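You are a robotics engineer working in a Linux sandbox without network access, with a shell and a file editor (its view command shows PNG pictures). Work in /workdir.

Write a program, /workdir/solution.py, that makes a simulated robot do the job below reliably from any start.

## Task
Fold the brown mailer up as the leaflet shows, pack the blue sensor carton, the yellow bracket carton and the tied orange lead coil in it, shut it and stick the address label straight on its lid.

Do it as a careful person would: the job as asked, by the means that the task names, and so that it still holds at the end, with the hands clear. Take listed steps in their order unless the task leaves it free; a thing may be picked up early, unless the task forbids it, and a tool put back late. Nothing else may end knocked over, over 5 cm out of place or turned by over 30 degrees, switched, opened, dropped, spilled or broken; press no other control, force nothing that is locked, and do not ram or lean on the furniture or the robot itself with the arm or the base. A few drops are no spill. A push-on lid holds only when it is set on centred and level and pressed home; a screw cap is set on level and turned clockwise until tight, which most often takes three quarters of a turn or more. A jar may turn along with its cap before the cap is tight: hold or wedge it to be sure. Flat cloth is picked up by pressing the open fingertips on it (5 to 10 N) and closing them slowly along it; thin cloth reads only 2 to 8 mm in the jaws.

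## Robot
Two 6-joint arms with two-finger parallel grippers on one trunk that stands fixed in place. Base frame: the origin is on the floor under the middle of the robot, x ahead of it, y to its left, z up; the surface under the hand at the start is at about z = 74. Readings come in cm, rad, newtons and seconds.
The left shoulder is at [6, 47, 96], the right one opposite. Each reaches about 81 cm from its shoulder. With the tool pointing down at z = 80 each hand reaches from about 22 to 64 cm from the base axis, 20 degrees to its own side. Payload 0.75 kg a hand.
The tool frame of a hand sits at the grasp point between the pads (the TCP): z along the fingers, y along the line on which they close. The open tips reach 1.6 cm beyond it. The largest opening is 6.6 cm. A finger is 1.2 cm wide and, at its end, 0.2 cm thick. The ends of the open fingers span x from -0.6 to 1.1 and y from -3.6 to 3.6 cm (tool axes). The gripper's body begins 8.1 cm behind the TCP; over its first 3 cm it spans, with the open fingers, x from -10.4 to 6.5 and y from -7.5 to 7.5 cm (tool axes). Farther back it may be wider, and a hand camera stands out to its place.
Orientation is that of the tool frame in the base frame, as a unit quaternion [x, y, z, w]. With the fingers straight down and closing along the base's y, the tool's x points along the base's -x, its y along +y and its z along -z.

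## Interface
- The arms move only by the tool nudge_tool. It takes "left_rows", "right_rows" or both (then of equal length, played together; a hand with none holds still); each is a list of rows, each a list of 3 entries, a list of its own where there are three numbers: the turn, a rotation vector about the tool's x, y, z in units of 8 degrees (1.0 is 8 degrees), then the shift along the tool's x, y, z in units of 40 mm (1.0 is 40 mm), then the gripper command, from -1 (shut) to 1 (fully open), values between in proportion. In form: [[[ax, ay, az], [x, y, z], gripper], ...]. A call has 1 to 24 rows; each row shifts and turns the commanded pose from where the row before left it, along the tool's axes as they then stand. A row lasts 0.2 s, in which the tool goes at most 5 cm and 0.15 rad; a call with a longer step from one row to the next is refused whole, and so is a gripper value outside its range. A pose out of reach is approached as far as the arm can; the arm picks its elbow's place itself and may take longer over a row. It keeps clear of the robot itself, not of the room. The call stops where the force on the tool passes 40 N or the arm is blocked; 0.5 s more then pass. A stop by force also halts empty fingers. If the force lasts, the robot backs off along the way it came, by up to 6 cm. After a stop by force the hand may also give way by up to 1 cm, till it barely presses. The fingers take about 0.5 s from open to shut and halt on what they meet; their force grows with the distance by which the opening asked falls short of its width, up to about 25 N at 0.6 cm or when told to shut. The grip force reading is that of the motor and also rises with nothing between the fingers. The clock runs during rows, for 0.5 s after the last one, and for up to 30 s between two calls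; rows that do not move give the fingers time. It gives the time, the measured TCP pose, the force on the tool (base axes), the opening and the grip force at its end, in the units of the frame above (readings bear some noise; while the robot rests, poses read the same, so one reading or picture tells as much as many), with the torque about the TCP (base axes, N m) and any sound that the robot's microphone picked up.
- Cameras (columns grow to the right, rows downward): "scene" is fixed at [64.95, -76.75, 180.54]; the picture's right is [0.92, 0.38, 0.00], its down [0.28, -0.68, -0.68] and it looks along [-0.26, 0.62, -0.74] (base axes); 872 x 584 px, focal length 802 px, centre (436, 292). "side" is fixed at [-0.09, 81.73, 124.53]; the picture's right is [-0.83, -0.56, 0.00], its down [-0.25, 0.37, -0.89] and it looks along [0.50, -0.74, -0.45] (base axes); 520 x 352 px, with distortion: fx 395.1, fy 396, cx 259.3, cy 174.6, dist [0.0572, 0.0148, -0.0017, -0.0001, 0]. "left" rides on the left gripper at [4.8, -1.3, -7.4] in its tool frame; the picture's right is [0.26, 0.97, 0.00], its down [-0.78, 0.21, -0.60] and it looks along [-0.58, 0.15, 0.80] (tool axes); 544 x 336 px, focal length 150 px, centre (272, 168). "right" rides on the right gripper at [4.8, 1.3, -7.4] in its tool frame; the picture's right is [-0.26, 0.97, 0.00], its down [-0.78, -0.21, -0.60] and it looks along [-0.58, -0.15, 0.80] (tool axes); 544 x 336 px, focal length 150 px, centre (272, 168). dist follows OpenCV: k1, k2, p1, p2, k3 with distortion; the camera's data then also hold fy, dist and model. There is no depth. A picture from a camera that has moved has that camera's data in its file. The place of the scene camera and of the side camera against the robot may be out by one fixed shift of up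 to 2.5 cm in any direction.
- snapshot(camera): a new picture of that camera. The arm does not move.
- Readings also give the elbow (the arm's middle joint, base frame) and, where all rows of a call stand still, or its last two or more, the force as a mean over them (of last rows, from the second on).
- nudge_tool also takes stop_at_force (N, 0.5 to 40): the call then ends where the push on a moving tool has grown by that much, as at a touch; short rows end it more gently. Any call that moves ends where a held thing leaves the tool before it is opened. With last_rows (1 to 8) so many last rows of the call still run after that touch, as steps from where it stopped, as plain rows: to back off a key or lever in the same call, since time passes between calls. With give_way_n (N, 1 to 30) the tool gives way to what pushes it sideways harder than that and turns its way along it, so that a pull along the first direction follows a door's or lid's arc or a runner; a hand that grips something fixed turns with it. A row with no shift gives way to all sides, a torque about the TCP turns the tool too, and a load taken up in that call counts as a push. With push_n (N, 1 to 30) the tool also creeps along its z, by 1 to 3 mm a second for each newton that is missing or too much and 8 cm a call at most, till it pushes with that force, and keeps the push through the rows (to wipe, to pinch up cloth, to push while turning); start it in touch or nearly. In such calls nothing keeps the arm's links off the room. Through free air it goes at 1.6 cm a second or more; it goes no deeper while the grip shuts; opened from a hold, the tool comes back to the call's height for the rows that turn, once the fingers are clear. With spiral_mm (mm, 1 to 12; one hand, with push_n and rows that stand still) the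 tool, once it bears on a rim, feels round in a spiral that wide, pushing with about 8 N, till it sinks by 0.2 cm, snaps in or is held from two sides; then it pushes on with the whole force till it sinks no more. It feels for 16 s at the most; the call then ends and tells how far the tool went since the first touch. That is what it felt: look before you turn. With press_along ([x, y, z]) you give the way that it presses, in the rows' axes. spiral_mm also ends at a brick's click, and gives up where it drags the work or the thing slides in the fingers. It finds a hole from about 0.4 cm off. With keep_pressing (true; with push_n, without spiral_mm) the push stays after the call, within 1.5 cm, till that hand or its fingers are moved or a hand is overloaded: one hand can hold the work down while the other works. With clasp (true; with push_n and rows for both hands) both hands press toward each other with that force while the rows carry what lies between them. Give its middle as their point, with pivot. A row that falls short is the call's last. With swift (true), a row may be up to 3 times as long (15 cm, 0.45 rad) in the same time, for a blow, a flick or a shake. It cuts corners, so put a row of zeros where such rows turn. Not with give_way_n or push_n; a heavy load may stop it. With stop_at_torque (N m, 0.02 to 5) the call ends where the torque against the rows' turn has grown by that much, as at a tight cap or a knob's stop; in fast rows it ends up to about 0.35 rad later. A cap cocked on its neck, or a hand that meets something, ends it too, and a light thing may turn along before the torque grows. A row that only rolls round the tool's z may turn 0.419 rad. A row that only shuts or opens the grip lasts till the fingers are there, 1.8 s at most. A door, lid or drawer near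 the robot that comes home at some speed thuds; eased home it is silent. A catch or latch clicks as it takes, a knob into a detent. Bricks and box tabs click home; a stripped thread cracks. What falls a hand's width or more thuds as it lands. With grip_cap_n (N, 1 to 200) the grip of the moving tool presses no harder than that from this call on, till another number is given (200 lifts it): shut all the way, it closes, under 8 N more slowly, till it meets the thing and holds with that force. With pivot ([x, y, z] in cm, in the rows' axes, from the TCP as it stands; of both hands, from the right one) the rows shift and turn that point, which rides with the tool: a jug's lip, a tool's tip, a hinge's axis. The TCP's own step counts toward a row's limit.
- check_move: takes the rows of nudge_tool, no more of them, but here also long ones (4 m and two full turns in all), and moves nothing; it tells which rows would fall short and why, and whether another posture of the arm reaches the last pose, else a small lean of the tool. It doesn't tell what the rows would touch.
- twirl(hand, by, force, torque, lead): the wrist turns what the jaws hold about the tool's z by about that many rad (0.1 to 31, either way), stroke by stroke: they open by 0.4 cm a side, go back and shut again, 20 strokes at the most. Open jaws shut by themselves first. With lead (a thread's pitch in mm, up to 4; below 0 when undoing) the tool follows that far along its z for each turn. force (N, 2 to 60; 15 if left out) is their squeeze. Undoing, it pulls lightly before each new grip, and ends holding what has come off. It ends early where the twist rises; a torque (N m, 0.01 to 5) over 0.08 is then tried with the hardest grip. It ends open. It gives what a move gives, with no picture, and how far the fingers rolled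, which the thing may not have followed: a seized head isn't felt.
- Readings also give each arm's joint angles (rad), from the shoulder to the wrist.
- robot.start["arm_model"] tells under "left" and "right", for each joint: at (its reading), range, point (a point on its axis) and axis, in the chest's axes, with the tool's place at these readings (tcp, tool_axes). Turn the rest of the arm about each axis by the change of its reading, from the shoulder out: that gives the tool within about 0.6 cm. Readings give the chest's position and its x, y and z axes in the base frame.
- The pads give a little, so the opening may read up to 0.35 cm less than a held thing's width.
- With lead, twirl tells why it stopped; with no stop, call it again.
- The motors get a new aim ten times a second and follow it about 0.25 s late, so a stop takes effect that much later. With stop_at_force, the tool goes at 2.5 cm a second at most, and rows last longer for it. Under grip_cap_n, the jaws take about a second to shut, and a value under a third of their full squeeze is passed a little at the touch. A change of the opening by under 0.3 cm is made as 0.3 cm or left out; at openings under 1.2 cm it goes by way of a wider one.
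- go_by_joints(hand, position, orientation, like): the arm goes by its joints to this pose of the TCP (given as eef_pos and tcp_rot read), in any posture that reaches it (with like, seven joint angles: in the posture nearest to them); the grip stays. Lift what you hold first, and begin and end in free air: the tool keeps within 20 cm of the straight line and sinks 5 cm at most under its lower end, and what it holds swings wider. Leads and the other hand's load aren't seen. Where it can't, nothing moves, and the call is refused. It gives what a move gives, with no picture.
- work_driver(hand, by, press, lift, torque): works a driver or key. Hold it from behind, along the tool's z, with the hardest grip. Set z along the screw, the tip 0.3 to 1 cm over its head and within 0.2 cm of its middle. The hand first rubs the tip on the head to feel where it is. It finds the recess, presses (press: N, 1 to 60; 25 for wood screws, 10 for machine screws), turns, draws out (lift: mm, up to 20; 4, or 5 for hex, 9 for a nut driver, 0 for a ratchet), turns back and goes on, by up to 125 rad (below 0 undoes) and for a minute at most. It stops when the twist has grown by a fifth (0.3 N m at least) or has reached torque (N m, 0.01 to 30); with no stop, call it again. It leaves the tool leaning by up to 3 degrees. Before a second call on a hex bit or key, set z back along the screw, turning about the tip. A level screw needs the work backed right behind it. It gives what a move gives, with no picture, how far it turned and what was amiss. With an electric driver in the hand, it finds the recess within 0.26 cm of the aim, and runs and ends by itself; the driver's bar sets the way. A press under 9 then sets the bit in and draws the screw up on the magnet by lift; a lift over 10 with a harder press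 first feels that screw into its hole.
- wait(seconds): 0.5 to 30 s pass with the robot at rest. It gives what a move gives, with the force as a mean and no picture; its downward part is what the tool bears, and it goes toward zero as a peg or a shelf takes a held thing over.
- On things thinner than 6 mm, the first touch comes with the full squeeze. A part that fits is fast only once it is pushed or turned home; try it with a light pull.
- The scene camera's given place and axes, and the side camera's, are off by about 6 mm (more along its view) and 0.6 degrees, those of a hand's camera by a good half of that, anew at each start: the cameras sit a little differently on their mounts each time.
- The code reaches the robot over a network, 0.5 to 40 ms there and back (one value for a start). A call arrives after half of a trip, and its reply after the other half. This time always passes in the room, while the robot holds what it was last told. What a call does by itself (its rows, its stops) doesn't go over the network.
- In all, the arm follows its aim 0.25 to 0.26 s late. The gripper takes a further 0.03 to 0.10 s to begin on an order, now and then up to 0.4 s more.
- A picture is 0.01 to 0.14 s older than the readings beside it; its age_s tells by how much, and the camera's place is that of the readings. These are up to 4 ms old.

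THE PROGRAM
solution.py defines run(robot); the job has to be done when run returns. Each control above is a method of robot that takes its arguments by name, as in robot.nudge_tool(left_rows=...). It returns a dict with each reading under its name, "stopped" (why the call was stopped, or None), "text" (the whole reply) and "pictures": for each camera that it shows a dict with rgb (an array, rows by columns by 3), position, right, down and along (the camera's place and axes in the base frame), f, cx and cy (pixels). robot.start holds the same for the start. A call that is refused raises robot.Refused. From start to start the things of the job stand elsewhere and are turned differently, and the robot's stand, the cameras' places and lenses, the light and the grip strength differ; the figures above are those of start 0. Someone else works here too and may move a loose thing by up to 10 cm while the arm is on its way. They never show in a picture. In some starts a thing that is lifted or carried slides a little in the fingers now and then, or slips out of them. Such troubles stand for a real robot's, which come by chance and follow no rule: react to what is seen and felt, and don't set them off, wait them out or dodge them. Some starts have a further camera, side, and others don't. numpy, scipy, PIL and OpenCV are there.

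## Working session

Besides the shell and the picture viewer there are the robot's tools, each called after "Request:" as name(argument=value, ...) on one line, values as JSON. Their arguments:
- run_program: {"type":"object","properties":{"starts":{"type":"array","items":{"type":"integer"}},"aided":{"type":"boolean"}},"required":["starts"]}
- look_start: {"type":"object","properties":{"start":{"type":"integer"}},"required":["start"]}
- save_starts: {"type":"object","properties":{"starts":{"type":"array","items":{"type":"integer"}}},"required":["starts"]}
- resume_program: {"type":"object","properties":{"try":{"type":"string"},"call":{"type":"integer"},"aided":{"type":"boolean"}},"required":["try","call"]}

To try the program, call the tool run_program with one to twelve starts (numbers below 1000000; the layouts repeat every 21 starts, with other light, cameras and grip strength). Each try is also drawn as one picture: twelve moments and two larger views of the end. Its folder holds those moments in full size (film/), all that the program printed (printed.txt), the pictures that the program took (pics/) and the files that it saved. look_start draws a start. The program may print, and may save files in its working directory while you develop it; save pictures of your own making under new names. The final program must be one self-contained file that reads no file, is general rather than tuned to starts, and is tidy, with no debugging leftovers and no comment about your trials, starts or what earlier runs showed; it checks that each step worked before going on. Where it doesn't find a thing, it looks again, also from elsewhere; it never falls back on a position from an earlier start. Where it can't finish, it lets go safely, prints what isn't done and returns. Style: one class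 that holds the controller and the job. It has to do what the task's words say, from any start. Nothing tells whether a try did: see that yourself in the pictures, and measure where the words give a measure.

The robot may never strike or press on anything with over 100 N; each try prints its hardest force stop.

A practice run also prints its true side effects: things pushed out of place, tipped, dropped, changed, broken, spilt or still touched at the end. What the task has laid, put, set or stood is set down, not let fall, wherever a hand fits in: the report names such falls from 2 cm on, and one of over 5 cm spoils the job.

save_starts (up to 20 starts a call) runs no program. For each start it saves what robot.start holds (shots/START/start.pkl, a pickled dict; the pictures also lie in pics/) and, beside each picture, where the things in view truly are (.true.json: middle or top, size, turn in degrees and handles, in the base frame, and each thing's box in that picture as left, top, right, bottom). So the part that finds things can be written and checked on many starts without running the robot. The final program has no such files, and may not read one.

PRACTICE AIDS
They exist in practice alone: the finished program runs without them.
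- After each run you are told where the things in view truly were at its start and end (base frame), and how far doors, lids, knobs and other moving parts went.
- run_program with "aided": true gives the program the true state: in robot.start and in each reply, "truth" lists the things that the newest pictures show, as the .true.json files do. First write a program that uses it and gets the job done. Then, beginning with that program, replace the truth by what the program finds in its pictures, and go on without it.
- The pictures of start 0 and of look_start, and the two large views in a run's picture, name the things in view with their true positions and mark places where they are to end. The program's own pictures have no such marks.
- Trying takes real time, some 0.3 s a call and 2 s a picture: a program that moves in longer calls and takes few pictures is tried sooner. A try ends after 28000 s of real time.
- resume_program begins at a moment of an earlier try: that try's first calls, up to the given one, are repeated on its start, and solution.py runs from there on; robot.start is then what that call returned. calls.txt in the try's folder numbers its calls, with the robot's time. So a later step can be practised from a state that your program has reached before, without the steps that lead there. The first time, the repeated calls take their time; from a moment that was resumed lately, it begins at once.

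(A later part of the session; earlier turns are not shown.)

```bash
cd /workdir/src; cat p0.py p1.py
```

```text
"""Fold a die-cut mailer, pack it, shut it and label it, with two arms and their hand cameras.

Lengths are in cm, forces in N, and angles in degrees unless they are joint readings or estimator
states. The job is written in the mailer's frame: origin under the middle of its floor, u to the
right, v toward the lid, z up. A hand, like a side of the mailer, is -1 (left) or +1 (right).
"""
import re

import cv2
import numpy as np
from scipy.ndimage import map_coordinates
from scipy.spatial.transform import Rotation

LEFT, RIGHT = -1, 1
NAME = {LEFT: 'left', RIGHT: 'right'}
WALL = {1: 'back', -1: 'front'}
U, V, UP = np.eye(3)
BENCH_Z = 74.0

# Arm: shoulders, links, joint ranges (rad) and joint stiffness (N m / rad).
SHOULDER = {LEFT: np.array([6., 47., 96.]), RIGHT: np.array([6., -47., 96.])}
UPPER_ARM, FOREARM, WRIST = np.array([5.955, 0., 30.]), 30., 19.97
JOINT_LOW = np.array([-3.0, -1.78, .07, -3.0, .15, -3.0])
JOINT_HIGH = np.array([3.0, 1.19, 3.07, 3.0, 2.16, 3.0])
STIFFNESS = np.array([43., 265., 227., 78., 37., 10.4])
OPEN, TIP = 6.6, 1.6

# The trunk's plate, and two points of the gripper (tool axes) with how far they must stay ahead of it.
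BASE_FRONT, BASE_TOP = 17.5, 83.
HAND_BULK = ((-9 * UP, 8.5), (-9 * U - 11.5 * UP, 2.5))

# An open fingertip's corner (tool axes); in the left camera, the two borders that leave it and their normals (px).
FINGER_CORNER = np.array([.85, 3.36, TIP])
FINGER_BORDERS = {-1: [[(-30, 3), (-.1, -1)], [(-.8, 13), (1, .06)]], 1: [[(27, 14), (.46, -.89)], [(-5, 11), (-.91, -.42)]]}

# Die-cut: for each panel its parent, a point on its crease, the crease's axis and its outline.
CARD = .3
PANELS = {
    'floor': (None, None, None, [(-9.32, -5.65), (9.32, -5.65), (9.32, 5.65), (-9.32, 5.65)]),
    'front': ('floor', (0, -5.65), -U, [(-9, -11.36), (-1, -11.36), (-.7, -10.65), (0, -10.35), (.7, -10.65),
                                        (1, -11.36), (9, -11.36), (9, -5.65), (-9, -5.65)]),
    'back': ('floor', (0, 5.65), U, [(-9, 5.65), (9, 5.65), (9, 11.45), (-9, 11.45)]),
    'lid': ('back', (0, 11.45), U, [(-8.2, 11.45), (8.2, 11.45), (8.2, 22.42), (-8.2, 22.42)]),
    'tuck': ('lid', (0, 22.42), U, [(-7.7, 22.42), (7.7, 22.42), (7.7, 26), (7.3, 27.1), (6.1, 27.7),
                                    (-6.1, 27.7), (-7.3, 27.1), (-7.7, 26)]),
}
SIDE_PANELS = {
    'front ear': ('front', 9, [(9, -11.2), (11.6, -11), (14, -9.6), (14, -6.3), (13.7, -5.9), (9, -5.9)]),
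    'back ear': ('back', 9, [(9, 5.9), (13.7, 5.9), (14, 6.3), (14, 9.6), (11.6, 11), (9, 11.2)]),
    'outer': ('floor', 9.32, [(9.32, -5.65), (15.13, -5.65), (15.13, 5.65), (9.32, 5.65)]),
    'ridge': ('outer', 15.13, [(15.13, -5.35), (15.81, -5.35), (15.81, 5.35), (15.13, 5.35)]),
    'inner': ('ridge', 15.81, [(15.81, -5.35), (21.25, -5.05), (21.25, -4), (21.65, -3.8), (21.65, -2.2),
                               (21.25, -2), (21.25, 2), (21.65, 2.2), (21.65, 3.8), (21.25, 4), (21.25, 5.05),
                               (15.81, 5.35)]),
    'wing': ('lid', 8.2, [(8.2, 11.5), (9.6, 12), (10.75, 13), (11.9, 14.5), (13, 16.3), (13, 19.9), (8.2, 21.8)]),
}
PANELS.update({(name, s): ((parent, s) if parent in SIDE_PANELS else parent, (s * crease, 0), -s * V,
                           [(s * u, v) for u, v in outline[::s]])
               for s in NAME for name, (parent, crease, outline) in SIDE_PANELS.items()})

# Spots by which the flat blank may be dragged, and the frame in which the mailer stands square to the robot.
DRAG_SPOTS = np.array([(s * u, v, 0.) for s in NAME for u, v in ((18.5, -2.5), (18.5, 2.5), (12, -3), (12, 3), (11.5, 8.3), (11.3, -8.3), (6, -8.7),
                                                                (10.7, 17), (4, 19.5), (1, 23.5), (5, 14), (2, -8))])
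SQUARE = np.array([[0., 1, 0], [-1, 0, 0], [0, 0, 1]])

# While a wall is cranked over by an ear: the wall's angles, and the ear's that keep the hand off the bench.
EAR_PATH = {1: ((0, 20, 60, 90, 120, 170), (78, 60, 25, -5, -45, -78)),
            -1: ((0, 20, 40, 70, 90, 150, 170), (88, 88, 75, 22, 2, -45, -47))}

# Rolling a side wall over: u and z of the inner fingertip, the tool's lean, its opening and its pitch.
ROLL_ENTRY = ((22, 8, 35, 0, 0), (23, 1.6, 40, 0, 0), (21.5, 1.6, 48, 0, 0), (19.8, 1.9, 52, 0, 0), (18.6, 2, 52, 0, 0))
ROLL_OVER = ((16.6, 4.7, 60, 0, 0), (14.4, 7.2, 60, 3, 0), (11.8, 8.3, 60, 5.4, 0), (9.5, 8.7, 60, 5.4, 0),
             (7.9, 8.5, 60, 5.4, 0), (6.6, 7.6, 55, 5.4, 3), (6.1, 6.2, 50, 5.4, 7), (6.1, 4.7, 35, 4.4, 13),
             (6.2, 3.6, 18, 3.8, 19), (6.3, 2.5, 6, 3.7, 24), (6.4, 1.2, 0, 3.7, 30))
ROLL_AGAIN = ((19, 11, 45, 5.4, 0), (17, 8.6, 60, 5.4, 0)) + ROLL_OVER[2:]
ROLL_SQUEEZE = ((7.2, 1.4, -4, 2.6, 30), (7.8, 1.6, -4, 1.9, 30), (8.3, 1.8, -4, 1.2, 30), (8.6, 1.9, -4, .2, 30))

LID_HINGE, LID_LENGTH, LID_TOP = np.array([0, 5.65, 5.95]), 10.97, 6.1

# The label: its size, its height on the feeder (base frame), and its middle on the lid.
LABEL_SIZE, LABEL_Z, LABEL_PLACE = (8., 6.), 81.5, np.array([2.3, .15, LID_TOP])

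# The goods, in the order of packing: their size; the point where the jaws take them, and the jaws' width before and
# after; their place in the mailer, how far they are slid left to it, and the tool's lean there.
GOODS = {'blue sensor carton': ((7.4, 3.6, 1.8), (np.zeros(3), OPEN, 4.4), (-5.1, .6, 1.2, -12)),
         'yellow bracket carton': ((5.6, 3.6, 1.8), (-V, OPEN, 4.3), (-.7, 1.6, 1.5, 0)),
         'orange lead coil': ((5.2, 5.2, 1.7), (-2 * U, 3.2, 2.7), (4.6, -1.3, 0, 0))}

# Where the left hand has room to turn, and where both hands reach all of the folded mailer (base frame).
FREE, HANDY = np.array([38., 42., BENCH_Z]), np.array([39.5, 2.5])

# The plan of the bench: the base-frame places of its cells.
CELL = .5
PLAN = np.dstack([*np.mgrid[8:86:CELL, -58:76:CELL], np.full((156, 268), BENCH_Z)])

# Estimator state: per hand 6 joint offsets, 3 of base shift and 6 of camera mount; then a twist of
# the camera that holds for one picture only, the mailer's x, y and yaw, and its crease angles.
HAND_STATE = {LEFT: np.arange(15), RIGHT: np.arange(15, 30)}
WOBBLE, PLACE = np.arange(30, 36), np.arange(36, 39)
CREASE = {name: 38 + i for i, name in enumerate(PANELS) if i}
HAND_SPREAD = [.035] * 6 + [.5] * 3 + [.3] * 3 + [.007] * 3
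WOBBLE_SPREAD = [.1] * 3 + [.005] * 3


def unit(v):
    return np.asarray(v, float) / np.linalg.norm(v)


def spin(axis, rad=1.):
    """The matrix of a turn by the rotation vector axis * rad."""
    return cv2.Rodrigues(np.asarray(axis, float) * rad)[0]


def turn(axis, degrees):
    return spin(axis, np.radians(degrees))


def wrap(rad):
    return (rad + np.pi) % (2 * np.pi) - np.pi


def bearing(v):
    return np.arctan2(v[1], v[0])


def tool(camera_side, lean=0., toward=0.):
    """Tool axes: fingers down with the camera at that bearing, then the tips leant toward a bearing."""
    return turn(turn(UP, toward) @ -V, lean) @ turn(UP, camera_side) @ np.diag([1., -1., -1.])


def inward(hand, lean, camera_side=-90., toward=180., pitch=0.):
    """Tool axes for a hand that leans in from its own side and pitches its tips toward the lid.

    The bearings are the right hand's, and are mirrored for the left.
    """
    return turn(turn(UP, 90 + hand * (toward - 90)) @ -V, lean) @ turn(U, pitch) @ tool(90 + hand * (camera_side - 90))


def forward(hand, q):
    """TCP, tool axes, and each joint's axis and a point on it."""
    point, frame, axes, points = SHOULDER[hand], np.eye(3), [], []
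    links = (0 * UP, UPPER_ARM, FOREARM * UP, 0 * UP, 0 * UP, WRIST * UP)
    for angle, axis, link in zip(q, (UP, V, V, UP, V, UP), links):
        axes.append(frame @ axis)
        points.append(point)
        frame = frame @ spin(axis, angle)
        point = point + frame @ link
    return point, frame, np.array(axes), np.array(points)


def inverse(hand, point, frame):
    """Joint angles for a TCP pose, elbow up; beyond reach, those of the stretched arm."""
    wrist = point - WRIST * frame[:, 2] - SHOULDER[hand]
    out, far, upper = np.hypot(*wrist[:2]), np.linalg.norm(wrist), np.linalg.norm(UPPER_ARM)
    waist = bearing(wrist)
    first = np.arctan2(out, wrist[2]) - np.arccos(min((upper ** 2 + far ** 2 - FOREARM ** 2) / (2 * upper * far), 1))
    second = np.arctan2(out - upper * np.sin(first), wrist[2] - upper * np.cos(first)) % (2 * np.pi)
    shoulder = first - np.arctan2(UPPER_ARM[0], UPPER_ARM[2])
    rest = (spin(UP, waist) @ spin(V, second)).T @ frame
    return np.array([waist, shoulder, second - shoulder, np.arctan2(rest[1, 2], rest[0, 2]),
                     np.arccos(np.clip(rest[2, 2], -1, 1)), np.arctan2(rest[2, 1], -rest[2, 0])])


class MailerJob:
    """The arms' controller, the estimator of the mailer's state, and the job itself."""

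    def __init__(self, robot):
        self.robot, self.last = robot, robot.start
        self.state = np.zeros(39 + len(CREASE))
        self.cover = np.diag(np.square(HAND_SPREAD * 2 + WOBBLE_SPREAD + [0.] * (3 + len(CREASE))) + 1e-6)
        self.command, self.aim, self.gap, self.force, self.heading, self.lag, self.mount = ({} for _ in range(7))
        for hand in NAME:
            point, frame = self.command[hand] = self.reading(hand)
            place, axes = self.stated_camera(self.last['pictures'][NAME[hand]])
            self.mount[hand] = frame.T @ (place - point), frame.T @ axes
            self.aim[hand], self.force[hand] = self.joints(hand), np.zeros(3)
            self.gap[hand] = min(self.opening(hand), OPEN)
            self.heading[hand], self.lag[hand] = np.zeros(6), np.zeros((2, 6))
        self.cast, self.clicks, self.packing = {}, 0, False
        self.tips = []  #D
        self.state[PLACE] = 35, 0, -np.pi / 2
        self.bench_edge, self.leaflet, self.goods, self.views = 33., 58., {}, []

    # ------------------------------------------------------------------ arms

    def reading(self, hand):
        return (np.array(self.last[NAME[hand] + '_eef_pos'], float),
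                Rotation.from_quat(self.last[NAME[hand] + '_tcp_rot']).as_matrix())

    def joints(self, hand):
        return inverse(hand, *self.reading(hand))

    def opening(self, hand):
        return self.last[NAME[hand] + '_finger_gap']

    def mailer_frame(self, state=None):
        x, y, yaw = (self.state if state is None else state)[PLACE]
        return np.array([x, y, BENCH_Z]), spin(UP, yaw)

    def local(self, point):
        origin, axes = self.mailer_frame()
        return (np.asarray(point, float) - origin) @ axes

    def world(self, point):
        origin, axes = self.mailer_frame()
        return origin + np.asarray(point, float) @ axes.T

    def pose(self, hand, q=None):
        """The calibrated TCP pose in the mailer's frame, as read or at the joint readings q."""
        error = self.state[HAND_STATE[hand]]
        point, frame = forward(hand, (self.joints(hand) if q is None else q) + error[:6])[:2]
        return self.local(point + error[6:9]), self.mailer_frame()[1].T @ frame

    def solve(self, hand, point, frame):
        """The joint readings for a TCP pose in the mailer's frame, or None where it is out of reach."""
        error = self.state[HAND_STATE[hand]]
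        q = inverse(hand, self.world(point) - error[6:9], self.mailer_frame()[1] @ frame)
        reached = q[2] > .25 and (q - error[:6] > JOINT_LOW).all() and (q - error[:6] < JOINT_HIGH).all()
        return q - error[:6] if reached else None

    def tip(self, hand, finger=0):
        """Where a fingertip (+1 or -1 along the tool's y, 0 between the two) is."""
        point, frame = self.pose(hand)
        return point + frame @ [0, finger * self.opening(hand) / 2, TIP]

    def felt(self, hand):
        return np.array(self.last[NAME[hand] + '_force']) @ self.mailer_frame()[1]

    def settle(self, hand):
        """Plan on from where the hand is, not from where it was sent."""
        self.aim[hand] = self.joints(hand)

    def swing_and_roll(self, hand, point, frame):
        """The tool's lean as a rotation vector, and its roll, unwrapped about the wrist's middle."""
        axis = np.cross(frame[:, 2], UP)
        swing = axis / (np.linalg.norm(axis) + 1e-9) * np.arccos(np.clip(-frame[2, 2], -1, 1))
        middle = bearing(self.world(point - WRIST * frame[:, 2]) - SHOULDER[hand]) + np.pi - self.state[PLACE[2]]
        return np.r_[swing, middle + wrap(bearing(spin(swing).T @ frame[:, 0]) - middle)]

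    def trace(self, hand, ways, step):
        """Cut way points into rows of (joint readings, opening, force).

        A way point may give: p, the place of a fingertip; finger, which one; R, the tool's axes; gap;
        F, the force to bear on the work; step, the longest step; rows, the least number of rows;
        sweep, to go straight in the joints' space instead of the room's, as is done where the straight way is barred.
        """
        rows = [(self.aim[hand], self.gap[hand], self.force[hand])]
        for way in ways:
            q, gap, force = rows[-1]
            point, frame = self.pose(hand, q)
            lever = np.array([0, way.get('finger', 0) / 2, 0])
            start = point + frame @ (lever * gap + TIP * UP)
            end, end_frame = np.array(way.get('p', start), float), way.get('R', frame)
            end_gap, end_force = way.get('gap', gap), np.array(way.get('F', force), float)
            attitude = self.swing_and_roll(hand, start, frame)
            change = self.swing_and_roll(hand, end, end_frame) - attitude
            if np.trace(frame.T @ end_frame) > 2.7:
                change[3] = wrap(change[3])
            count = int(np.ceil(max(way.get('rows', 1), np.linalg.norm(end - start) / way.get('step', step),
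                                    np.linalg.norm(change) / .125, abs(end_gap - gap) / 1.7)))
            path = []
            for t in np.arange(1, count + 1) / count:
                *swing, roll = attitude + t * change
                frame, width = spin(swing) @ tool(np.degrees(roll)), gap + t * (end_gap - gap)
                path.append(self.solve(hand, start + t * (end - start) - frame @ (lever * width + TIP * UP), frame))
            if path[-1] is None:
                self.log('unreachable', hand, way, t, rows[-1][0])  #D
                raise RuntimeError(f'the {NAME[hand]} hand cannot reach where it has to')
            if way.get('sweep') or any(p is None for p in path) or np.abs(np.diff([q] + path, axis=0)).max() > 1:
                if not way.get('sweep'): self.log('SWEPT', hand, way, q)  #D
                path = np.linspace(q, path[-1], 2 + int(np.abs((path[-1] - q) * [1.5, 1.5, 1.5, 1, 1, 1]).sum() / .18))[1:]
            rows += [(p, gap + t * (end_gap - gap), force + t * (end_force - force))
                     for p, t in zip(path, np.arange(1, len(path) + 1) / len(path))]
        return rows[1:]

    @staticmethod
    def friction(hand, q, torque):
        """How far (rad) each joint trails its command; it grows with the load on the joint."""
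        reach = forward(hand, q)[1][:2, 2] @ [np.cos(q[0]), np.sin(q[0])]
        elbow = 3.45 * np.sin(q[1] + q[2]) + .72 * reach
        shoulder = elbow + 5.7 * np.sin(q[1]) + 1.14 * np.cos(q[1])
        return np.array([5.5, .2 + 2 * abs(shoulder - torque[1]), 6 + .8 * abs(elbow - torque[2]), 2, 2.2, 5]) / 1000

    def compensate(self, hand, rows):
        """The poses to command so that the soft joints follow the rows and bear their forces."""
        mark, run, poses = self.joints(hand), np.zeros(6), []
        for q, gap, force in rows:
            moved = np.abs(q - mark) > .001
            heading = np.where(moved, np.sign(q - mark), self.heading[hand])
            run = run * (heading == self.heading[hand]) + np.abs(q - mark) * moved
            mark, self.heading[hand] = np.where(moved, q, mark), heading
            point, _, axes, points = forward(hand, q)
            torque = np.cross(axes, point - points) @ self.mailer_frame()[1] @ force / 100
            learnt = (self.lag[hand][0] * (1 + heading) + self.lag[hand][1] * (1 - heading)) / 2
            lead = learnt + heading * self.friction(hand, q, torque) + torque / STIFFNESS
            poses.append((*forward(hand, q + lead)[:2], gap))
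        return poses, run

    def play(self, poses, carrying=False):
        """Send hands through commanded poses, {hand: [(point, axes, opening)]}. True unless they were stopped.

        The robot also stops when card slips from between the fingers; unless a thing is carried, it is sent on.
        """
        count, done, slips = max(map(len, poses.values())), 0, 0
        while done < count:
            rows, at, marks = {NAME[hand] + '_rows': [] for hand in poses}, dict(self.command), []
            while done < count and len(marks) < 24:
                steps = {hand: (p[done][0] - at[hand][0], Rotation.from_matrix(at[hand][1].T @ p[done][1]).as_rotvec())
                         for hand, p in poses.items()}
                parts = 1 + int(max(max(np.linalg.norm(a) / 4.8, np.linalg.norm(b) / .145) for a, b in steps.values()))
                for hand, (shift, twist) in steps.items():
                    point, frame = at[hand]
                    rows[NAME[hand] + '_rows'].append([(np.degrees(twist) / 8 / parts).tolist(), (shift @ frame / 4 / parts).tolist(),
                                                       float(np.clip(2 * poses[hand][done][2] / OPEN - 1, -1, 1))])
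                    at[hand] = point + shift / parts, frame @ spin(twist / parts)
                marks.append(done)
                done += parts == 1
            self.last = self.robot.nudge_tool(**rows)
            self.clicks += self.last.get('heard', '').count('click')
            self.heard()  #D
            stop = self.last['stopped']
            short = [hand for hand in poses if any(key.startswith(NAME[hand] + ' hand out of reach') for key in self.last)]
            if stop or short: self.log('!!!', stop, [(k, v) for k, v in self.last.items() if 'reach' in k])  #D
            if not stop:
                self.command = at
                for hand in short:
                    self.command[hand] = self.compensate(hand, [(self.joints(hand), 0, self.force[hand])])[0][0][:2]
                continue
            idle = {hand: (*at[hand], self.gap[hand]) for hand in NAME if hand not in poses}
            self.command, row = {hand: self.reading(hand) for hand in NAME}, re.search(r'row (\d+)', stop)
            if 'left the tool' in stop and row and not carrying and slips < 5:
                poses, done = {**poses, **{hand: [pose] * count for hand, pose in idle.items()}}, marks[int(row[1]) - 1]
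                slips += 1
                continue
            for hand in poses:
                self.force[hand] = np.zeros(3)
                self.settle(hand)
            if any(self.force[hand].any() for hand in idle):
                self.play({hand: [pose] for hand, pose in idle.items()})
            return False
        return True

    def move(self, ways, step=3., free=True, carrying=False):
        """Move one hand or both, {hand: way points}; in free air the joints' lag is learnt. True if not stopped."""
        traces = {hand: self.trace(hand, way if isinstance(way, list) else [way], step) for hand, way in ways.items()}
        count = max(map(len, traces.values()))
        poses, runs, before = {}, {}, dict(self.command)
        for hand, trace in traces.items():
            poses[hand], runs[hand] = self.compensate(hand, [trace[((i + 1) * len(trace) - 1) // count] for i in range(count)])
            self.aim[hand], self.gap[hand], self.force[hand] = trace[-1]
        if not self.play(poses, carrying):
            return False
        for hand in ways:
            gentle = np.linalg.norm(poses[hand][-1][0] - ([before[hand]] + poses[hand])[-2][0]) < 1.4
            if free and gentle and not self.force[hand].any():
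                miss = np.clip(self.aim[hand] - self.joints(hand), -.01, .01) * (runs[hand] > .01)
                self.lag[hand] += miss * (.45 + .15 * np.outer([1, -1], self.heading[hand]))
        return True

    def go(self, hand, p=None, R=None, free=True, **way):
        """Move one hand to one way point."""
        way.update({key: value for key, value in (('p', p), ('R', R)) if value is not None})
        return self.move({hand: way}, free=free)
```

```bash
cd /workdir/src; cat p2.py; cat dev.py mk.py fin.py xw.py xj.py ed.py off.py
```

```text
    # ------------------------------------------------------------------ seeing the mailer

    @staticmethod
    def stated_camera(picture):
        a, _, b = np.linalg.svd(np.array([picture['right'], picture['down'], picture['along']], float).T)
        return np.array(picture['position'], float), a @ b

    def snap(self, hand):
        """A hand camera's picture, with its joint readings and its warmth (red over blue) against the bench's."""
        view = dict(self.robot.snapshot(camera=NAME[hand])['pictures'][NAME[hand]])
        return self.prepare(hand, view)

    def prepare(self, hand, view):
        place, axes = self.stated_camera(view)
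        frame = axes @ self.mount[hand][1].T
        view['hand'], view['q'] = hand, inverse(hand, place - frame @ self.mount[hand][0], frame)
        red, green, blue = np.log(cv2.GaussianBlur(view['rgb'].astype('f4'), (0, 0), .8) + 12).transpose(2, 0, 1)
        warm, view['green'], view['light'] = red - blue, green - (red + blue) / 2, green
        if hand not in self.cast:
            bench = (warm < -.03) & (warm > -.45) & (green > 4.5)
            self.cast[hand] = np.median(warm[bench]) + .2, np.median(green[bench])
        view['warm'], view['light'] = warm - self.cast[hand][0], green - self.cast[hand][1]
        return view

    def camera(self, view, state):
        """The calibrated place and axes of a view's camera, and the twist that each of its states gives it."""
        hand = view['hand']
        error, wobble = state[HAND_STATE[hand]], state[WOBBLE]
        point, frame, axes, points = forward(hand, view['q'] + error[:6])
        place = point + error[6:9] + frame @ (self.mount[hand][0] + error[9:12]) + wobble[:3]
        sight = spin(wobble[3:]) @ frame @ spin(error[12:]) @ self.mount[hand][1]
        none, base = np.zeros((3, 3)), np.eye(3)
        twists = np.block([[axes, np.cross(points + error[6:9], axes)], [none, base], [none, frame.T],
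                           [frame.T, np.cross(place, frame.T)], [none, base], [base, np.cross(place, base)]])
        return place, sight, twists

    def project(self, view, points, state=None):
        """Pixels and depths of points given in the base frame."""
        place, sight, _ = self.camera(view, self.state if state is None else state)
        seen = (points - place) @ sight
        return seen[..., :2] / np.maximum(seen[..., 2:], .5) * view['f'] + [view['cx'] - .5, view['cy'] - .5], seen[..., 2]

    def on_plane(self, view, pixels, origin=BENCH_Z * UP, normal=UP):
        """Where the rays of pixels meet a plane (base frame)."""
        place, sight, _ = self.camera(view, self.state)
        flat = (np.asarray(pixels, float) - [view['cx'] - .5, view['cy'] - .5]) / view['f']
        rays = np.concatenate([flat, np.ones_like(flat[..., :1])], -1) @ sight.T
        return place + rays * ((origin - place) @ normal / np.minimum(rays @ normal, -1e-3))[..., None]

    def panels(self, state):
        """For each panel the turn and shift that take its flat outline to the base frame."""
        origin, axes = self.mailer_frame(state)
        placed = {'floor': (axes, origin + UP * CARD / 2)}
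        for name, index in CREASE.items():
            parent, crease, axis, _ = PANELS[name]
            frame, shift = placed[parent]
            own = frame @ spin(axis, state[index])
            placed[name] = own, shift + (frame - own)[:, :2] @ crease
        return placed

    def angle(self, name):
        return np.degrees(self.state[CREASE[name]])

    def on_panel(self, name, u, v, off=0.):
        """A point of a panel, given in the flat blank, as it stands now (mailer's frame)."""
        frame, shift = self.panels(self.state)[name]
        return self.local(frame @ [u, v, off] + shift)

    def expect(self, angles=(), spread=15., shift=0., yaw=0.):
        """Tell the estimator which creases have been worked, and how far the mailer may have slid."""
        for name, angle in dict(angles).items():
            self.state[CREASE[name]] = np.radians(angle)
            self.cover[CREASE[name]] = self.cover[:, CREASE[name]] = 0
            self.cover[CREASE[name], CREASE[name]] = np.radians(spread) ** 2
        self.cover[PLACE, PLACE] += np.square([shift, shift, np.radians(yaw)])

    def silhouette(self, view, state, scale=1):
        place, sight, _ = self.camera(view, state)
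        mask = np.zeros(np.array(view['warm'].shape) // scale, 'u1')
        for name, (frame, shift) in self.panels(state).items():
            seen = (np.array(PANELS[name][3]) @ frame[:, :2].T + shift - place) @ sight
            if seen[:, 2].max() > 2:
                pixels = seen[:, :2] / np.maximum(seen[:, 2:], 1) * view['f'] + [view['cx'], view['cy']]
                cv2.fillPoly(mask, [np.round((pixels / scale - .5) * 8).astype('i4')], 1, shift=3)
        return mask

    def card_votes(self, view):
        """Per pixel: +1 for card, -1 for what cannot hide card, 0 for the robot, the room's floor, goods and label."""
        warm, light = view['warm'], view['light']
        card = (warm > .17) & (warm < .95) & (np.abs(view['green'] - .05) < .13)
        other = (warm < -.1) & (light > -.8)
        other = other & (warm > -.5) if self.packing else other | (light > .2)
        rows, columns = np.indices(warm.shape)
        bench = self.on_plane(view, np.dstack([columns, rows]))[..., 0] > self.bench_edge + 1
        return np.where(card, 1. * bench, -1. * other).astype('f4')

    def align(self, view, state):
        """Coarse search: vary the uncertain states until the silhouette covers the most card."""
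        votes = cv2.resize(self.card_votes(view), None, fx=.5, fy=.5, interpolation=cv2.INTER_AREA)
        spread = np.sqrt(np.diag(self.cover))
        slack = np.sqrt(np.diag(self.cover)[HAND_STATE[view['hand']][3]])
        spread[PLACE] = np.hypot(spread[PLACE], np.array([70, 70, 1.5]) * slack * (slack > .025))
        loose = [i for i in PLACE if spread[i] > (.02 if i == PLACE[2] else .3)] + [i for i in CREASE.values() if spread[i] > .08]

        def merit(trial):
            return (votes[self.silhouette(view, trial, 2) > 0].sum()
                    - 2 * np.square((trial - self.state)[loose] / spread[loose]).sum())

        best = merit(state)
        for reach in (1., .5, .25, .25, .12):
            for index in loose:
                for trial in state + np.outer(np.array([-3, -2, -1, 1, 2, 3]) * reach * spread[index], np.arange(len(state)) == index):
                    gain = merit(trial)
                    if gain > best:
                        best, state = gain, trial
        return state

    def rim(self, state):
        """Points along all panels' edges, their outward normals, their panels' normals, and the creases that move them."""
        points, normals, faces, moved = [], [], [], []
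        for name, (frame, shift) in self.panels(state).items():
            chain, outline = np.zeros(len(state), bool), np.array(PANELS[name][3], float)
            while name in CREASE:
                chain[CREASE[name]], name = True, PANELS[name][0]
            for a, b in zip(outline, np.roll(outline, -1, 0)):
                length = np.linalg.norm(b - a)
                if length > 1.2:
                    along = np.arange(.3, length - .29, .4)[:, None] / length
                    points.append((a + (b - a) * along) @ frame[:, :2].T + shift)
                    normals += [frame @ [b[1] - a[1], a[0] - b[0], 0] / length] * len(along)
                    faces += [frame[:, 2]] * len(along)
                    moved += [chain] * len(along)
        return np.vstack(points), np.array(normals), np.array(faces), np.array(moved)

    def edges(self, view, state, reach):
        """Match the model's silhouette to the picture's: the misses (px) and their gradients over the state."""
        place, sight, twists = self.camera(view, state)
        points, normals, faces, moved = self.rim(state)
        to_eye = place - points
        facing = np.sign((to_eye * faces).sum(1)) * np.where((to_eye * normals).sum(1) > 0, 0, 1)
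        points = points + faces * facing[:, None] * CARD / 2
        pixels, depth = self.project(view, points, state)
        along = self.project(view, points + .05 * np.cross(faces, normals), state)[0] - pixels
        out = along[:, ::-1] * [1, -1] / (np.linalg.norm(along, axis=1)[:, None] + 1e-9)
        out *= np.sign((out * (self.project(view, points + .05 * normals, state)[0] - pixels)).sum(1))[:, None]
        mask = self.silhouette(view, state)

        def read(image, offsets, order=1):
            at = pixels[:, None] + out[:, None] * offsets[..., None]
            return map_coordinates(image, [at[..., 1], at[..., 0]], order=order, cval=np.nan if order else 1)

        offsets = np.arange(-reach - 1, reach + 1.01, .25)
        profile = read(view['warm'], offsets)
        drop = np.nan_to_num(profile[:, :-8] - profile[:, 8:])
        miss = offsets[4:-4][drop.argmax(1)]
        beyond = miss[:, None] + 2.5
        warm, light = read(view['warm'], beyond)[:, 0], read(view['light'], beyond)[:, 0]
        wanted = (depth > 3) & ~read(mask, np.array([2.5, 4.5]), 0).any(1)
        found = (wanted & (drop.max(1) > .12) & (read(view['warm'], beyond - 5)[:, 0] > .12)
                 & (((warm < -.06) & (light > -.9)) | ((light > .1) & (warm < .2))))
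        seen = (points - place) @ sight
        pull = np.c_[out, -(out * seen[:, :2]).sum(1) / np.maximum(depth, 1)] @ sight.T * (view['f'] / np.maximum(depth, 1))[:, None]
        wrench = np.c_[np.cross(points, pull), pull]
        gradient = np.zeros((len(points), len(state)))
        gradient[:, np.r_[HAND_STATE[view['hand']], WOBBLE]] = -wrench @ twists.T
        gradient[:, PLACE] = np.c_[pull[:, :2], np.cross(points - self.mailer_frame(state)[0], pull)[:, 2]]
        placed = self.panels(state)
        for name, index in CREASE.items():
            frame, shift = placed[name]
            axis, point = frame @ PANELS[name][2], frame[:, :2] @ PANELS[name][1] + shift
            gradient[:, index] = wrench @ np.r_[axis, np.cross(point, axis)] * moved[:, index]
        self.dbg = pixels[wanted], (pixels + out * miss[:, None])[found]  #D
        return miss[found], gradient[found]

    def absorb(self, view):
        """Update the estimate from one view (an iterated Kalman step). False, and no change, if it does not fit."""
        self.state[WOBBLE], self.cover[WOBBLE], self.cover[:, WOBBLE] = 0, 0, 0
        self.cover[WOBBLE, WOBBLE] = np.square(WOBBLE_SPREAD)
        prior, state = np.linalg.inv(self.cover), self.align(view, self.state.copy())
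        for reach in (12, 8, 6, 4, 3, 2, 2):
            miss, gradient = self.edges(view, state, reach)
            if len(miss) < 25:
                self.seen(view, state, miss, False)  #D
                return False
            change = np.zeros(len(state))
            for _ in range(5):
                weight = 1 / (1 + np.square((miss - gradient @ change) / max(.6, reach / 4)))
                information = prior + gradient.T * weight @ gradient
                change = np.linalg.solve(information, gradient.T * weight @ miss + prior @ (self.state - state))
            state = state + change
        votes = self.card_votes(view)[self.silhouette(view, state) > 0]
        fits = np.median(np.abs(miss)) < .9 and (votes < 0).sum() < .08 * (votes > 0).sum()
        self.seen(view, state, miss, fits)  #D
        if fits:
            self.state, self.cover = state, np.linalg.inv(information)
        return fits

    def sight_fingertips(self, view):
        """Pin the camera's mount by the corners of the open fingers, where they stand out clearly."""
        hand = view['hand']
        place, sight, twists = self.camera(view, self.state)
        error = self.state[HAND_STATE[hand]]
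        point, frame = forward(hand, view['q'] + error[:6])[:2]
        shifts = np.mgrid[-13:13.1:.5, -13:13.1:.5].reshape(2, -1).T
        for side, borders in FINGER_BORDERS.items():
            corner = point + error[6:9] + frame @ (FINGER_CORNER * [1, -hand * side, 1])
            contrast = []
            for along, out in np.array(borders) * [-hand, 1]:
                line = (self.project(view, corner)[0] + shifts)[:, None] + np.linspace(.1, 1, 10)[:, None] * along
                bright, dark = (map_coordinates(view['light'], (line + k * out).T[::-1], order=1) for k in (1, -1))
                contrast.append(np.maximum(bright - dark, 0).mean(0))
            best = np.prod(contrast, 0).argmax()
            if min(c[best] for c in contrast) > .3:
                seen = (corner - place) @ sight
                pull = np.c_[np.eye(2), -seen[:2] / seen[2]] @ sight.T * view['f'] / seen[2]
                gradient = np.zeros((2, len(self.state)))
                gradient[:, HAND_STATE[hand][9:]] = -np.c_[np.cross(corner, pull), pull] @ twists[9:15].T
                self.tips.append((hand, side, self.project(view, corner)[0] + shifts[best], corner))  #D
                gain = self.cover @ gradient.T @ np.linalg.inv(gradient @ self.cover @ gradient.T + np.eye(2) * .5)
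                self.state, self.cover = self.state + gain @ shifts[best], self.cover - gain @ gradient @ self.cover
                place, sight, twists = self.camera(view, self.state)
                error = self.state[HAND_STATE[hand]]
                point, frame = forward(hand, view['q'] + error[:6])[:2]

    def sticks_out(self, ear, views):
        """Whether these views show card where an ear would be that is not folded in."""
        votes, merits = [self.card_votes(view) for view in views], []
        for angle in (86, 20, 0, -15, -30, -45):
            state = self.state.copy()
            state[CREASE[ear]] = np.radians(angle)
            merits.append(sum(vote[self.silhouette(view, state) > 0].sum() for view, vote in zip(views, votes)))
        return max(merits) > merits[0] + 150

    def look(self, *hands):
        return sum([self.absorb(self.snap(hand)) for hand in hands])

    @staticmethod
    def gaze(target, distance, frame):
        """A way point from which the hand's camera has the target in the clear part of its picture."""
        return dict(p=np.asarray(target, float) - frame @ [3.5, 0, distance], R=frame, gap=OPEN, F=[0, 0, 0])

    # dev harness
    def log(self,*a):
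        with open('log.txt','a') as f: f.write(' '.join(str(x) for x in a)+'\n')
    def heard(self):
        s=[v for k,v in self.last.items() if 'sound' in k or 'hear' in k]
        if s: self.log('   SOUND',self.robot.n,s)
    def short(self,n): return n if isinstance(n,str) else n[0].replace('front ','f').replace('back ','b')+'LR'[n[1]>0]
    def true_state(self):
        th={t['name']:t for t in self.robot.truth};m=th.get('brown mailer');ang={}
        for n in CREASE:
            k=n if isinstance(n,str) else NAME[n[1]]+' '+n[0]
            k=k.replace('outer','outer wall').replace('inner','inner wall').replace('ridge','wall top').replace('wing','lid wing').replace('tuck','tuck flap')
            if k in('front','back'):k+=' wall'
            if 'brown mailer '+k in th: ang[n]=th['brown mailer '+k]['now']
        return m,ang
    def tell(self,tag=''):
        m,ang=self.true_state()
        if m: self.log(f' #{self.robot.n} pic{self.robot.pics} {tag} TRUE',m['centre'][:2],m['yaw'],'tilt %s'%m['tilt'] if m['tilt'] else '',' '.join(f'{self.short(n)}={a:.0f}' for n,a in ang.items() if abs(a)>1.5 and not(getattr(self,"quiet",0) and n not in("lid","tuck") and n[0]!="wing")))
    def peek(self,tag='',cam='scene'):
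        self.robot.snapshot(camera=cam)
        if getattr(self,'quiet',0):
            T={t['name']:t for t in self.robot.truth}
            for c in('left','right'):
                if not all('brown mailer '+k in T for k in('lid','tuck flap','left lid wing','right lid wing')):
                    self.robot.snapshot(camera=c);T.update({t['name']:t for t in self.robot.truth})
            self.robot.truth=list(T.values())
        self.tell(tag)
    def seen(self,view,state,miss,fits):
        m,ang=self.true_state();im=cv2.resize(np.ascontiguousarray(view['rgb'][...,::-1]),None,fx=2,fy=2,interpolation=cv2.INTER_CUBIC)
        for P,c in zip(self.dbg,((0,0,255),(0,255,0))):
            for p in P: cv2.circle(im,tuple(int(x) for x in np.clip(p*2+1,-99,2000)),1,c,-1)
        os.makedirs('fit',exist_ok=True);cv2.imwrite('fit/%03d.jpg'%self.robot.pics,im)
        e=state[PLACE]*[1,1,180/np.pi]
        self.log(f' look pic{self.robot.pics} {NAME[view["hand"]][0]}','ok' if fits else 'BAD',len(miss),'%.2f'%(np.median(np.abs(miss)) if len(miss) else 9),e.round(1),('err %s'%(e-[*m['centre'][:2],m['yaw']]).round(1)) if m else '',
            ' '.join(f'{self.short(n)}={np.degrees(state[i]):.0f}'+(f'({ang[n]:.0f})' if n in ang else '') for n,i in CREASE.items() if abs(state[i])>.06 or abs(ang.get(n,0))>3))
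    def rep(self,tag,*hands,finger=0):
        for h in hands:
            self.log(f'  {self.robot.n} t={self.last["time"]:.0f} {tag} {NAME[h][0]} tip',self.tip(h,finger).round(1),'err',(self.pose(h)[0]-self.pose(h,self.aim[h])[0]).round(1),'F',self.felt(h).round(0),'gap',self.opening(h),self.last[NAME[h]+'_finger_force'])
    def cheat(self):
        m,ang=self.true_state();self.state[PLACE]=[*m['centre'][:2],np.radians(m['yaw'])]
    def ck(self,name):
        d={k:v for k,v in self.__dict__.items() if k not in('robot','last','dbg','views','tips')};d['views']=[];d['tips']=[]
        pickle.dump((self.robot.n,self.robot.pics,d),open(f'ck_{name}.pkl','wb'));self.log('== ck',name,self.robot.n,'t=%.0f'%self.last['time'])

import os,pickle,base64,zlib,traceback
np.set_printoptions(precision=2,suppress=True,linewidth=200)
class Rec:
    def __init__(s,r):
        s._r=r;s.start=r.start;s.Refused=r.Refused;s._f=open('rec.pkl','wb');s.n=0;s.pics=0;s.truth=r.start.get('truth',[])
    def __getattr__(s,n):
        def f(**kw):
            out=getattr(s._r,n)(**kw);s.n+=1
            if out.get('pictures'): s.pics+=1;s.truth=out.get('truth',[])
            pickle.dump((s.n,n,kw,{k:v for k,v in out.items() if k!='pictures'}),s._f);s._f.flush();return out
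        return f
def run(robot):
    r=Rec(robot)
    if RESUME:
        b=MailerJob.__new__(MailerJob);r.n,r.pics,d=pickle.loads(zlib.decompress(base64.b64decode(RESUME)));b.clicks=0;b.packing=False;b.slack={};b.__dict__.update(d);b.robot=r
        b.last=robot.start if 'left_eef_pos' in robot.start else r.wait(seconds=.5)
    else: b=MailerJob(r)
    try: experiment(b)
    except Exception: b.log('EXC',*[l.strip() for l in traceback.format_exc().split('\n') if 'File' in l or 'Error' in l or 'Refused' in l][1:])
    b.log('end t=%.0f calls %d'%(b.last['time'],r.n))
def told(b,*names):
    for n in names:
        t=[t for t in b.robot.truth if n in t['name']]
        if n in b.goods:
            m,a=b.goods[n];b.log('  goods',b.robot.n,'pic',b.robot.pics,n[:6],m[:2].round(1),getattr(b,'fits',''),*(('err',(m-t[0]['centre'])[:2].round(1),round((np.degrees(np.arctan2(a[1,0],a[0,0]))-t[0]['yaw'])%180-90),'z',t[0]['centre'][2],'tilt',t[0]['tilt'],'loc',b.local(t[0]['centre'])[:2].round(1)) if t else ()))
def lab(b,tag='',cams=()):
    for c in cams: b.robot.snapshot(camera=c)
    t=[t for t in b.robot.truth if t['name']=='address label']
    b.log(' ',b.robot.n,'label',tag,[[v for k,v in x.items() if k not in('name','box','size')] for x in t],'F',b.felt(RIGHT).round(),'gap',b.opening(RIGHT),'err',(b.pose(RIGHT)[0]-b.pose(RIGHT,b.aim[RIGHT])[0]).round(1))
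MailerJob.told=told;MailerJob.lab=lab
# mk.py exp.py[:upto] [run_prefix ckname]
import sys,glob,base64,zlib,pickle
src=''.join(open(f).read() for f in sorted(glob.glob('/workdir/src/p[0-9].py')))+open('/workdir/src/dev.py').read()
res='';x,_,upto=sys.argv[1].partition(':')
if len(sys.argv)>2:
    f=glob.glob(f'/workdir/runs/{sys.argv[2]}*/ck_{sys.argv[3]}.pkl')[0];raw=open(f,'rb').read();res=base64.b64encode(zlib.compress(raw)).decode();print(f,'call',pickle.loads(raw)[0],len(res))
open('/workdir/solution.py','w').write(src+f'RESUME={res!r}\nUPTO={upto or 13}\n'+open(x).read())
compile(open('/workdir/solution.py').read(),'s','exec')
import glob,re
src=''.join(open(f).read() for f in sorted(glob.glob('/workdir/src/p[0-9].py')))
src=''.join(l for l in src.splitlines(True) if not l.rstrip().endswith('#D'))
src=src.rstrip('\n')+'\n\n\ndef run(robot):\n    MailerJob(robot).run()\n'
assert not re.search(r'self\.(log|rep|peek|ck|told|lab|seen|heard|dbg|tips|fits)\b',src)
compile(src,'s','exec');open('/workdir/solution.py','w').write(src);print(len(src.splitlines()),'lines')
def experiment(b):
    b.quiet=1;hand=LEFT;start=b.lid_angle()
    def wedge(lid, tuck, gap, radius=3.6, **way):
        frame = turn(U, lid - np.interp(tuck, (30, 120), (45, 29))) @ inward(hand, 0, 0)
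        return dict(way, p=b.on_lid(lid, tuck, radius, hand), finger=hand, gap=gap, R=frame)
    def r(t):
        b.rep(t,hand,finger=hand);b.log('      inner',b.tip(hand,-hand).round(1));b.robot.snapshot(camera='left');b.peek()
    b.move({hand: [dict(wedge(start, 30, OPEN), p=b.on_lid(start, 0, 5, hand) + 4 * UP), wedge(start, 15, OPEN)]}, step=2);r('in')
    for tuck, gap in zip(range(30, 121, 15), (OPEN, OPEN, OPEN, 6.3, 5.6, 4.8, 3.9)):
        b.move({hand: [wedge(start, tuck, gap)]},step=.5, free=False);r('w%d'%tuck)
    for lid in np.linspace(start, 72, 5)[1:]:
        b.move({hand: [wedge(lid, 120, 3.9, rows=3)]}, free=False);r('l%d'%lid)
def experiment(b,upto=UPTO):
    for i,(what,step) in list(enumerate(b.steps()))[getattr(b,'stage',0):upto]:
        b.log('##',i,what);b.quiet=i>9;step();b.stage=i+1;b.ck('s%d'%(i+1))
    if upto>12:
        for h in NAME: b.withdraw(h)
        b.log('DONE')
import re
def sub(f,a,b,n=1):
    s=open(f).read();assert s.count(a)>=1,(f,a);open(f,'w').write(s.replace(a,b) if n==0 else s.replace(a,b,n))
def fn(f,name,new):
    s=open(f).read();m=re.search(r'    (@staticmethod\n    )?def '+name+r'\(.*?(?=\n    def |\n    @static|\n    # ---|\Z)',s,re.S);assert m,name
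    open(f,'w').write(s[:m.start()]+new.strip('\n')+'\n'*bool(new.strip())+s[m.end()+(not new.strip()):])
import os,json,glob
os.chdir('/tmp');exec(open('/workdir/solution.py').read())
class Fake:
    def __init__(s,start): s.start=start;s.truth=[];s.n=0;s.pics=0
    def wait(s,**k): return s.start
    def snapshot(s,**k): return s.start
def job(s): return MailerJob(Fake(pickle.load(open(f'/workdir/shots/{s}/start.pkl','rb'))))
def pic(run,n):
    f=[x for x in sorted(glob.glob(f'/workdir/runs/{run}*/pics/*.png')) if '/000_' not in x][n-1];j=json.load(open(f[:-4]+'.json'));j['rgb']=cv2.imread(f)[...,::-1];return (-1 if 'left' in f else 1),j
def load(run,name,start):
    b=job(start);b.__dict__.update(pickle.load(open(glob.glob(f'/workdir/runs/{run}*/ck_{name}.pkl')[0],'rb'))[2]);return b
```

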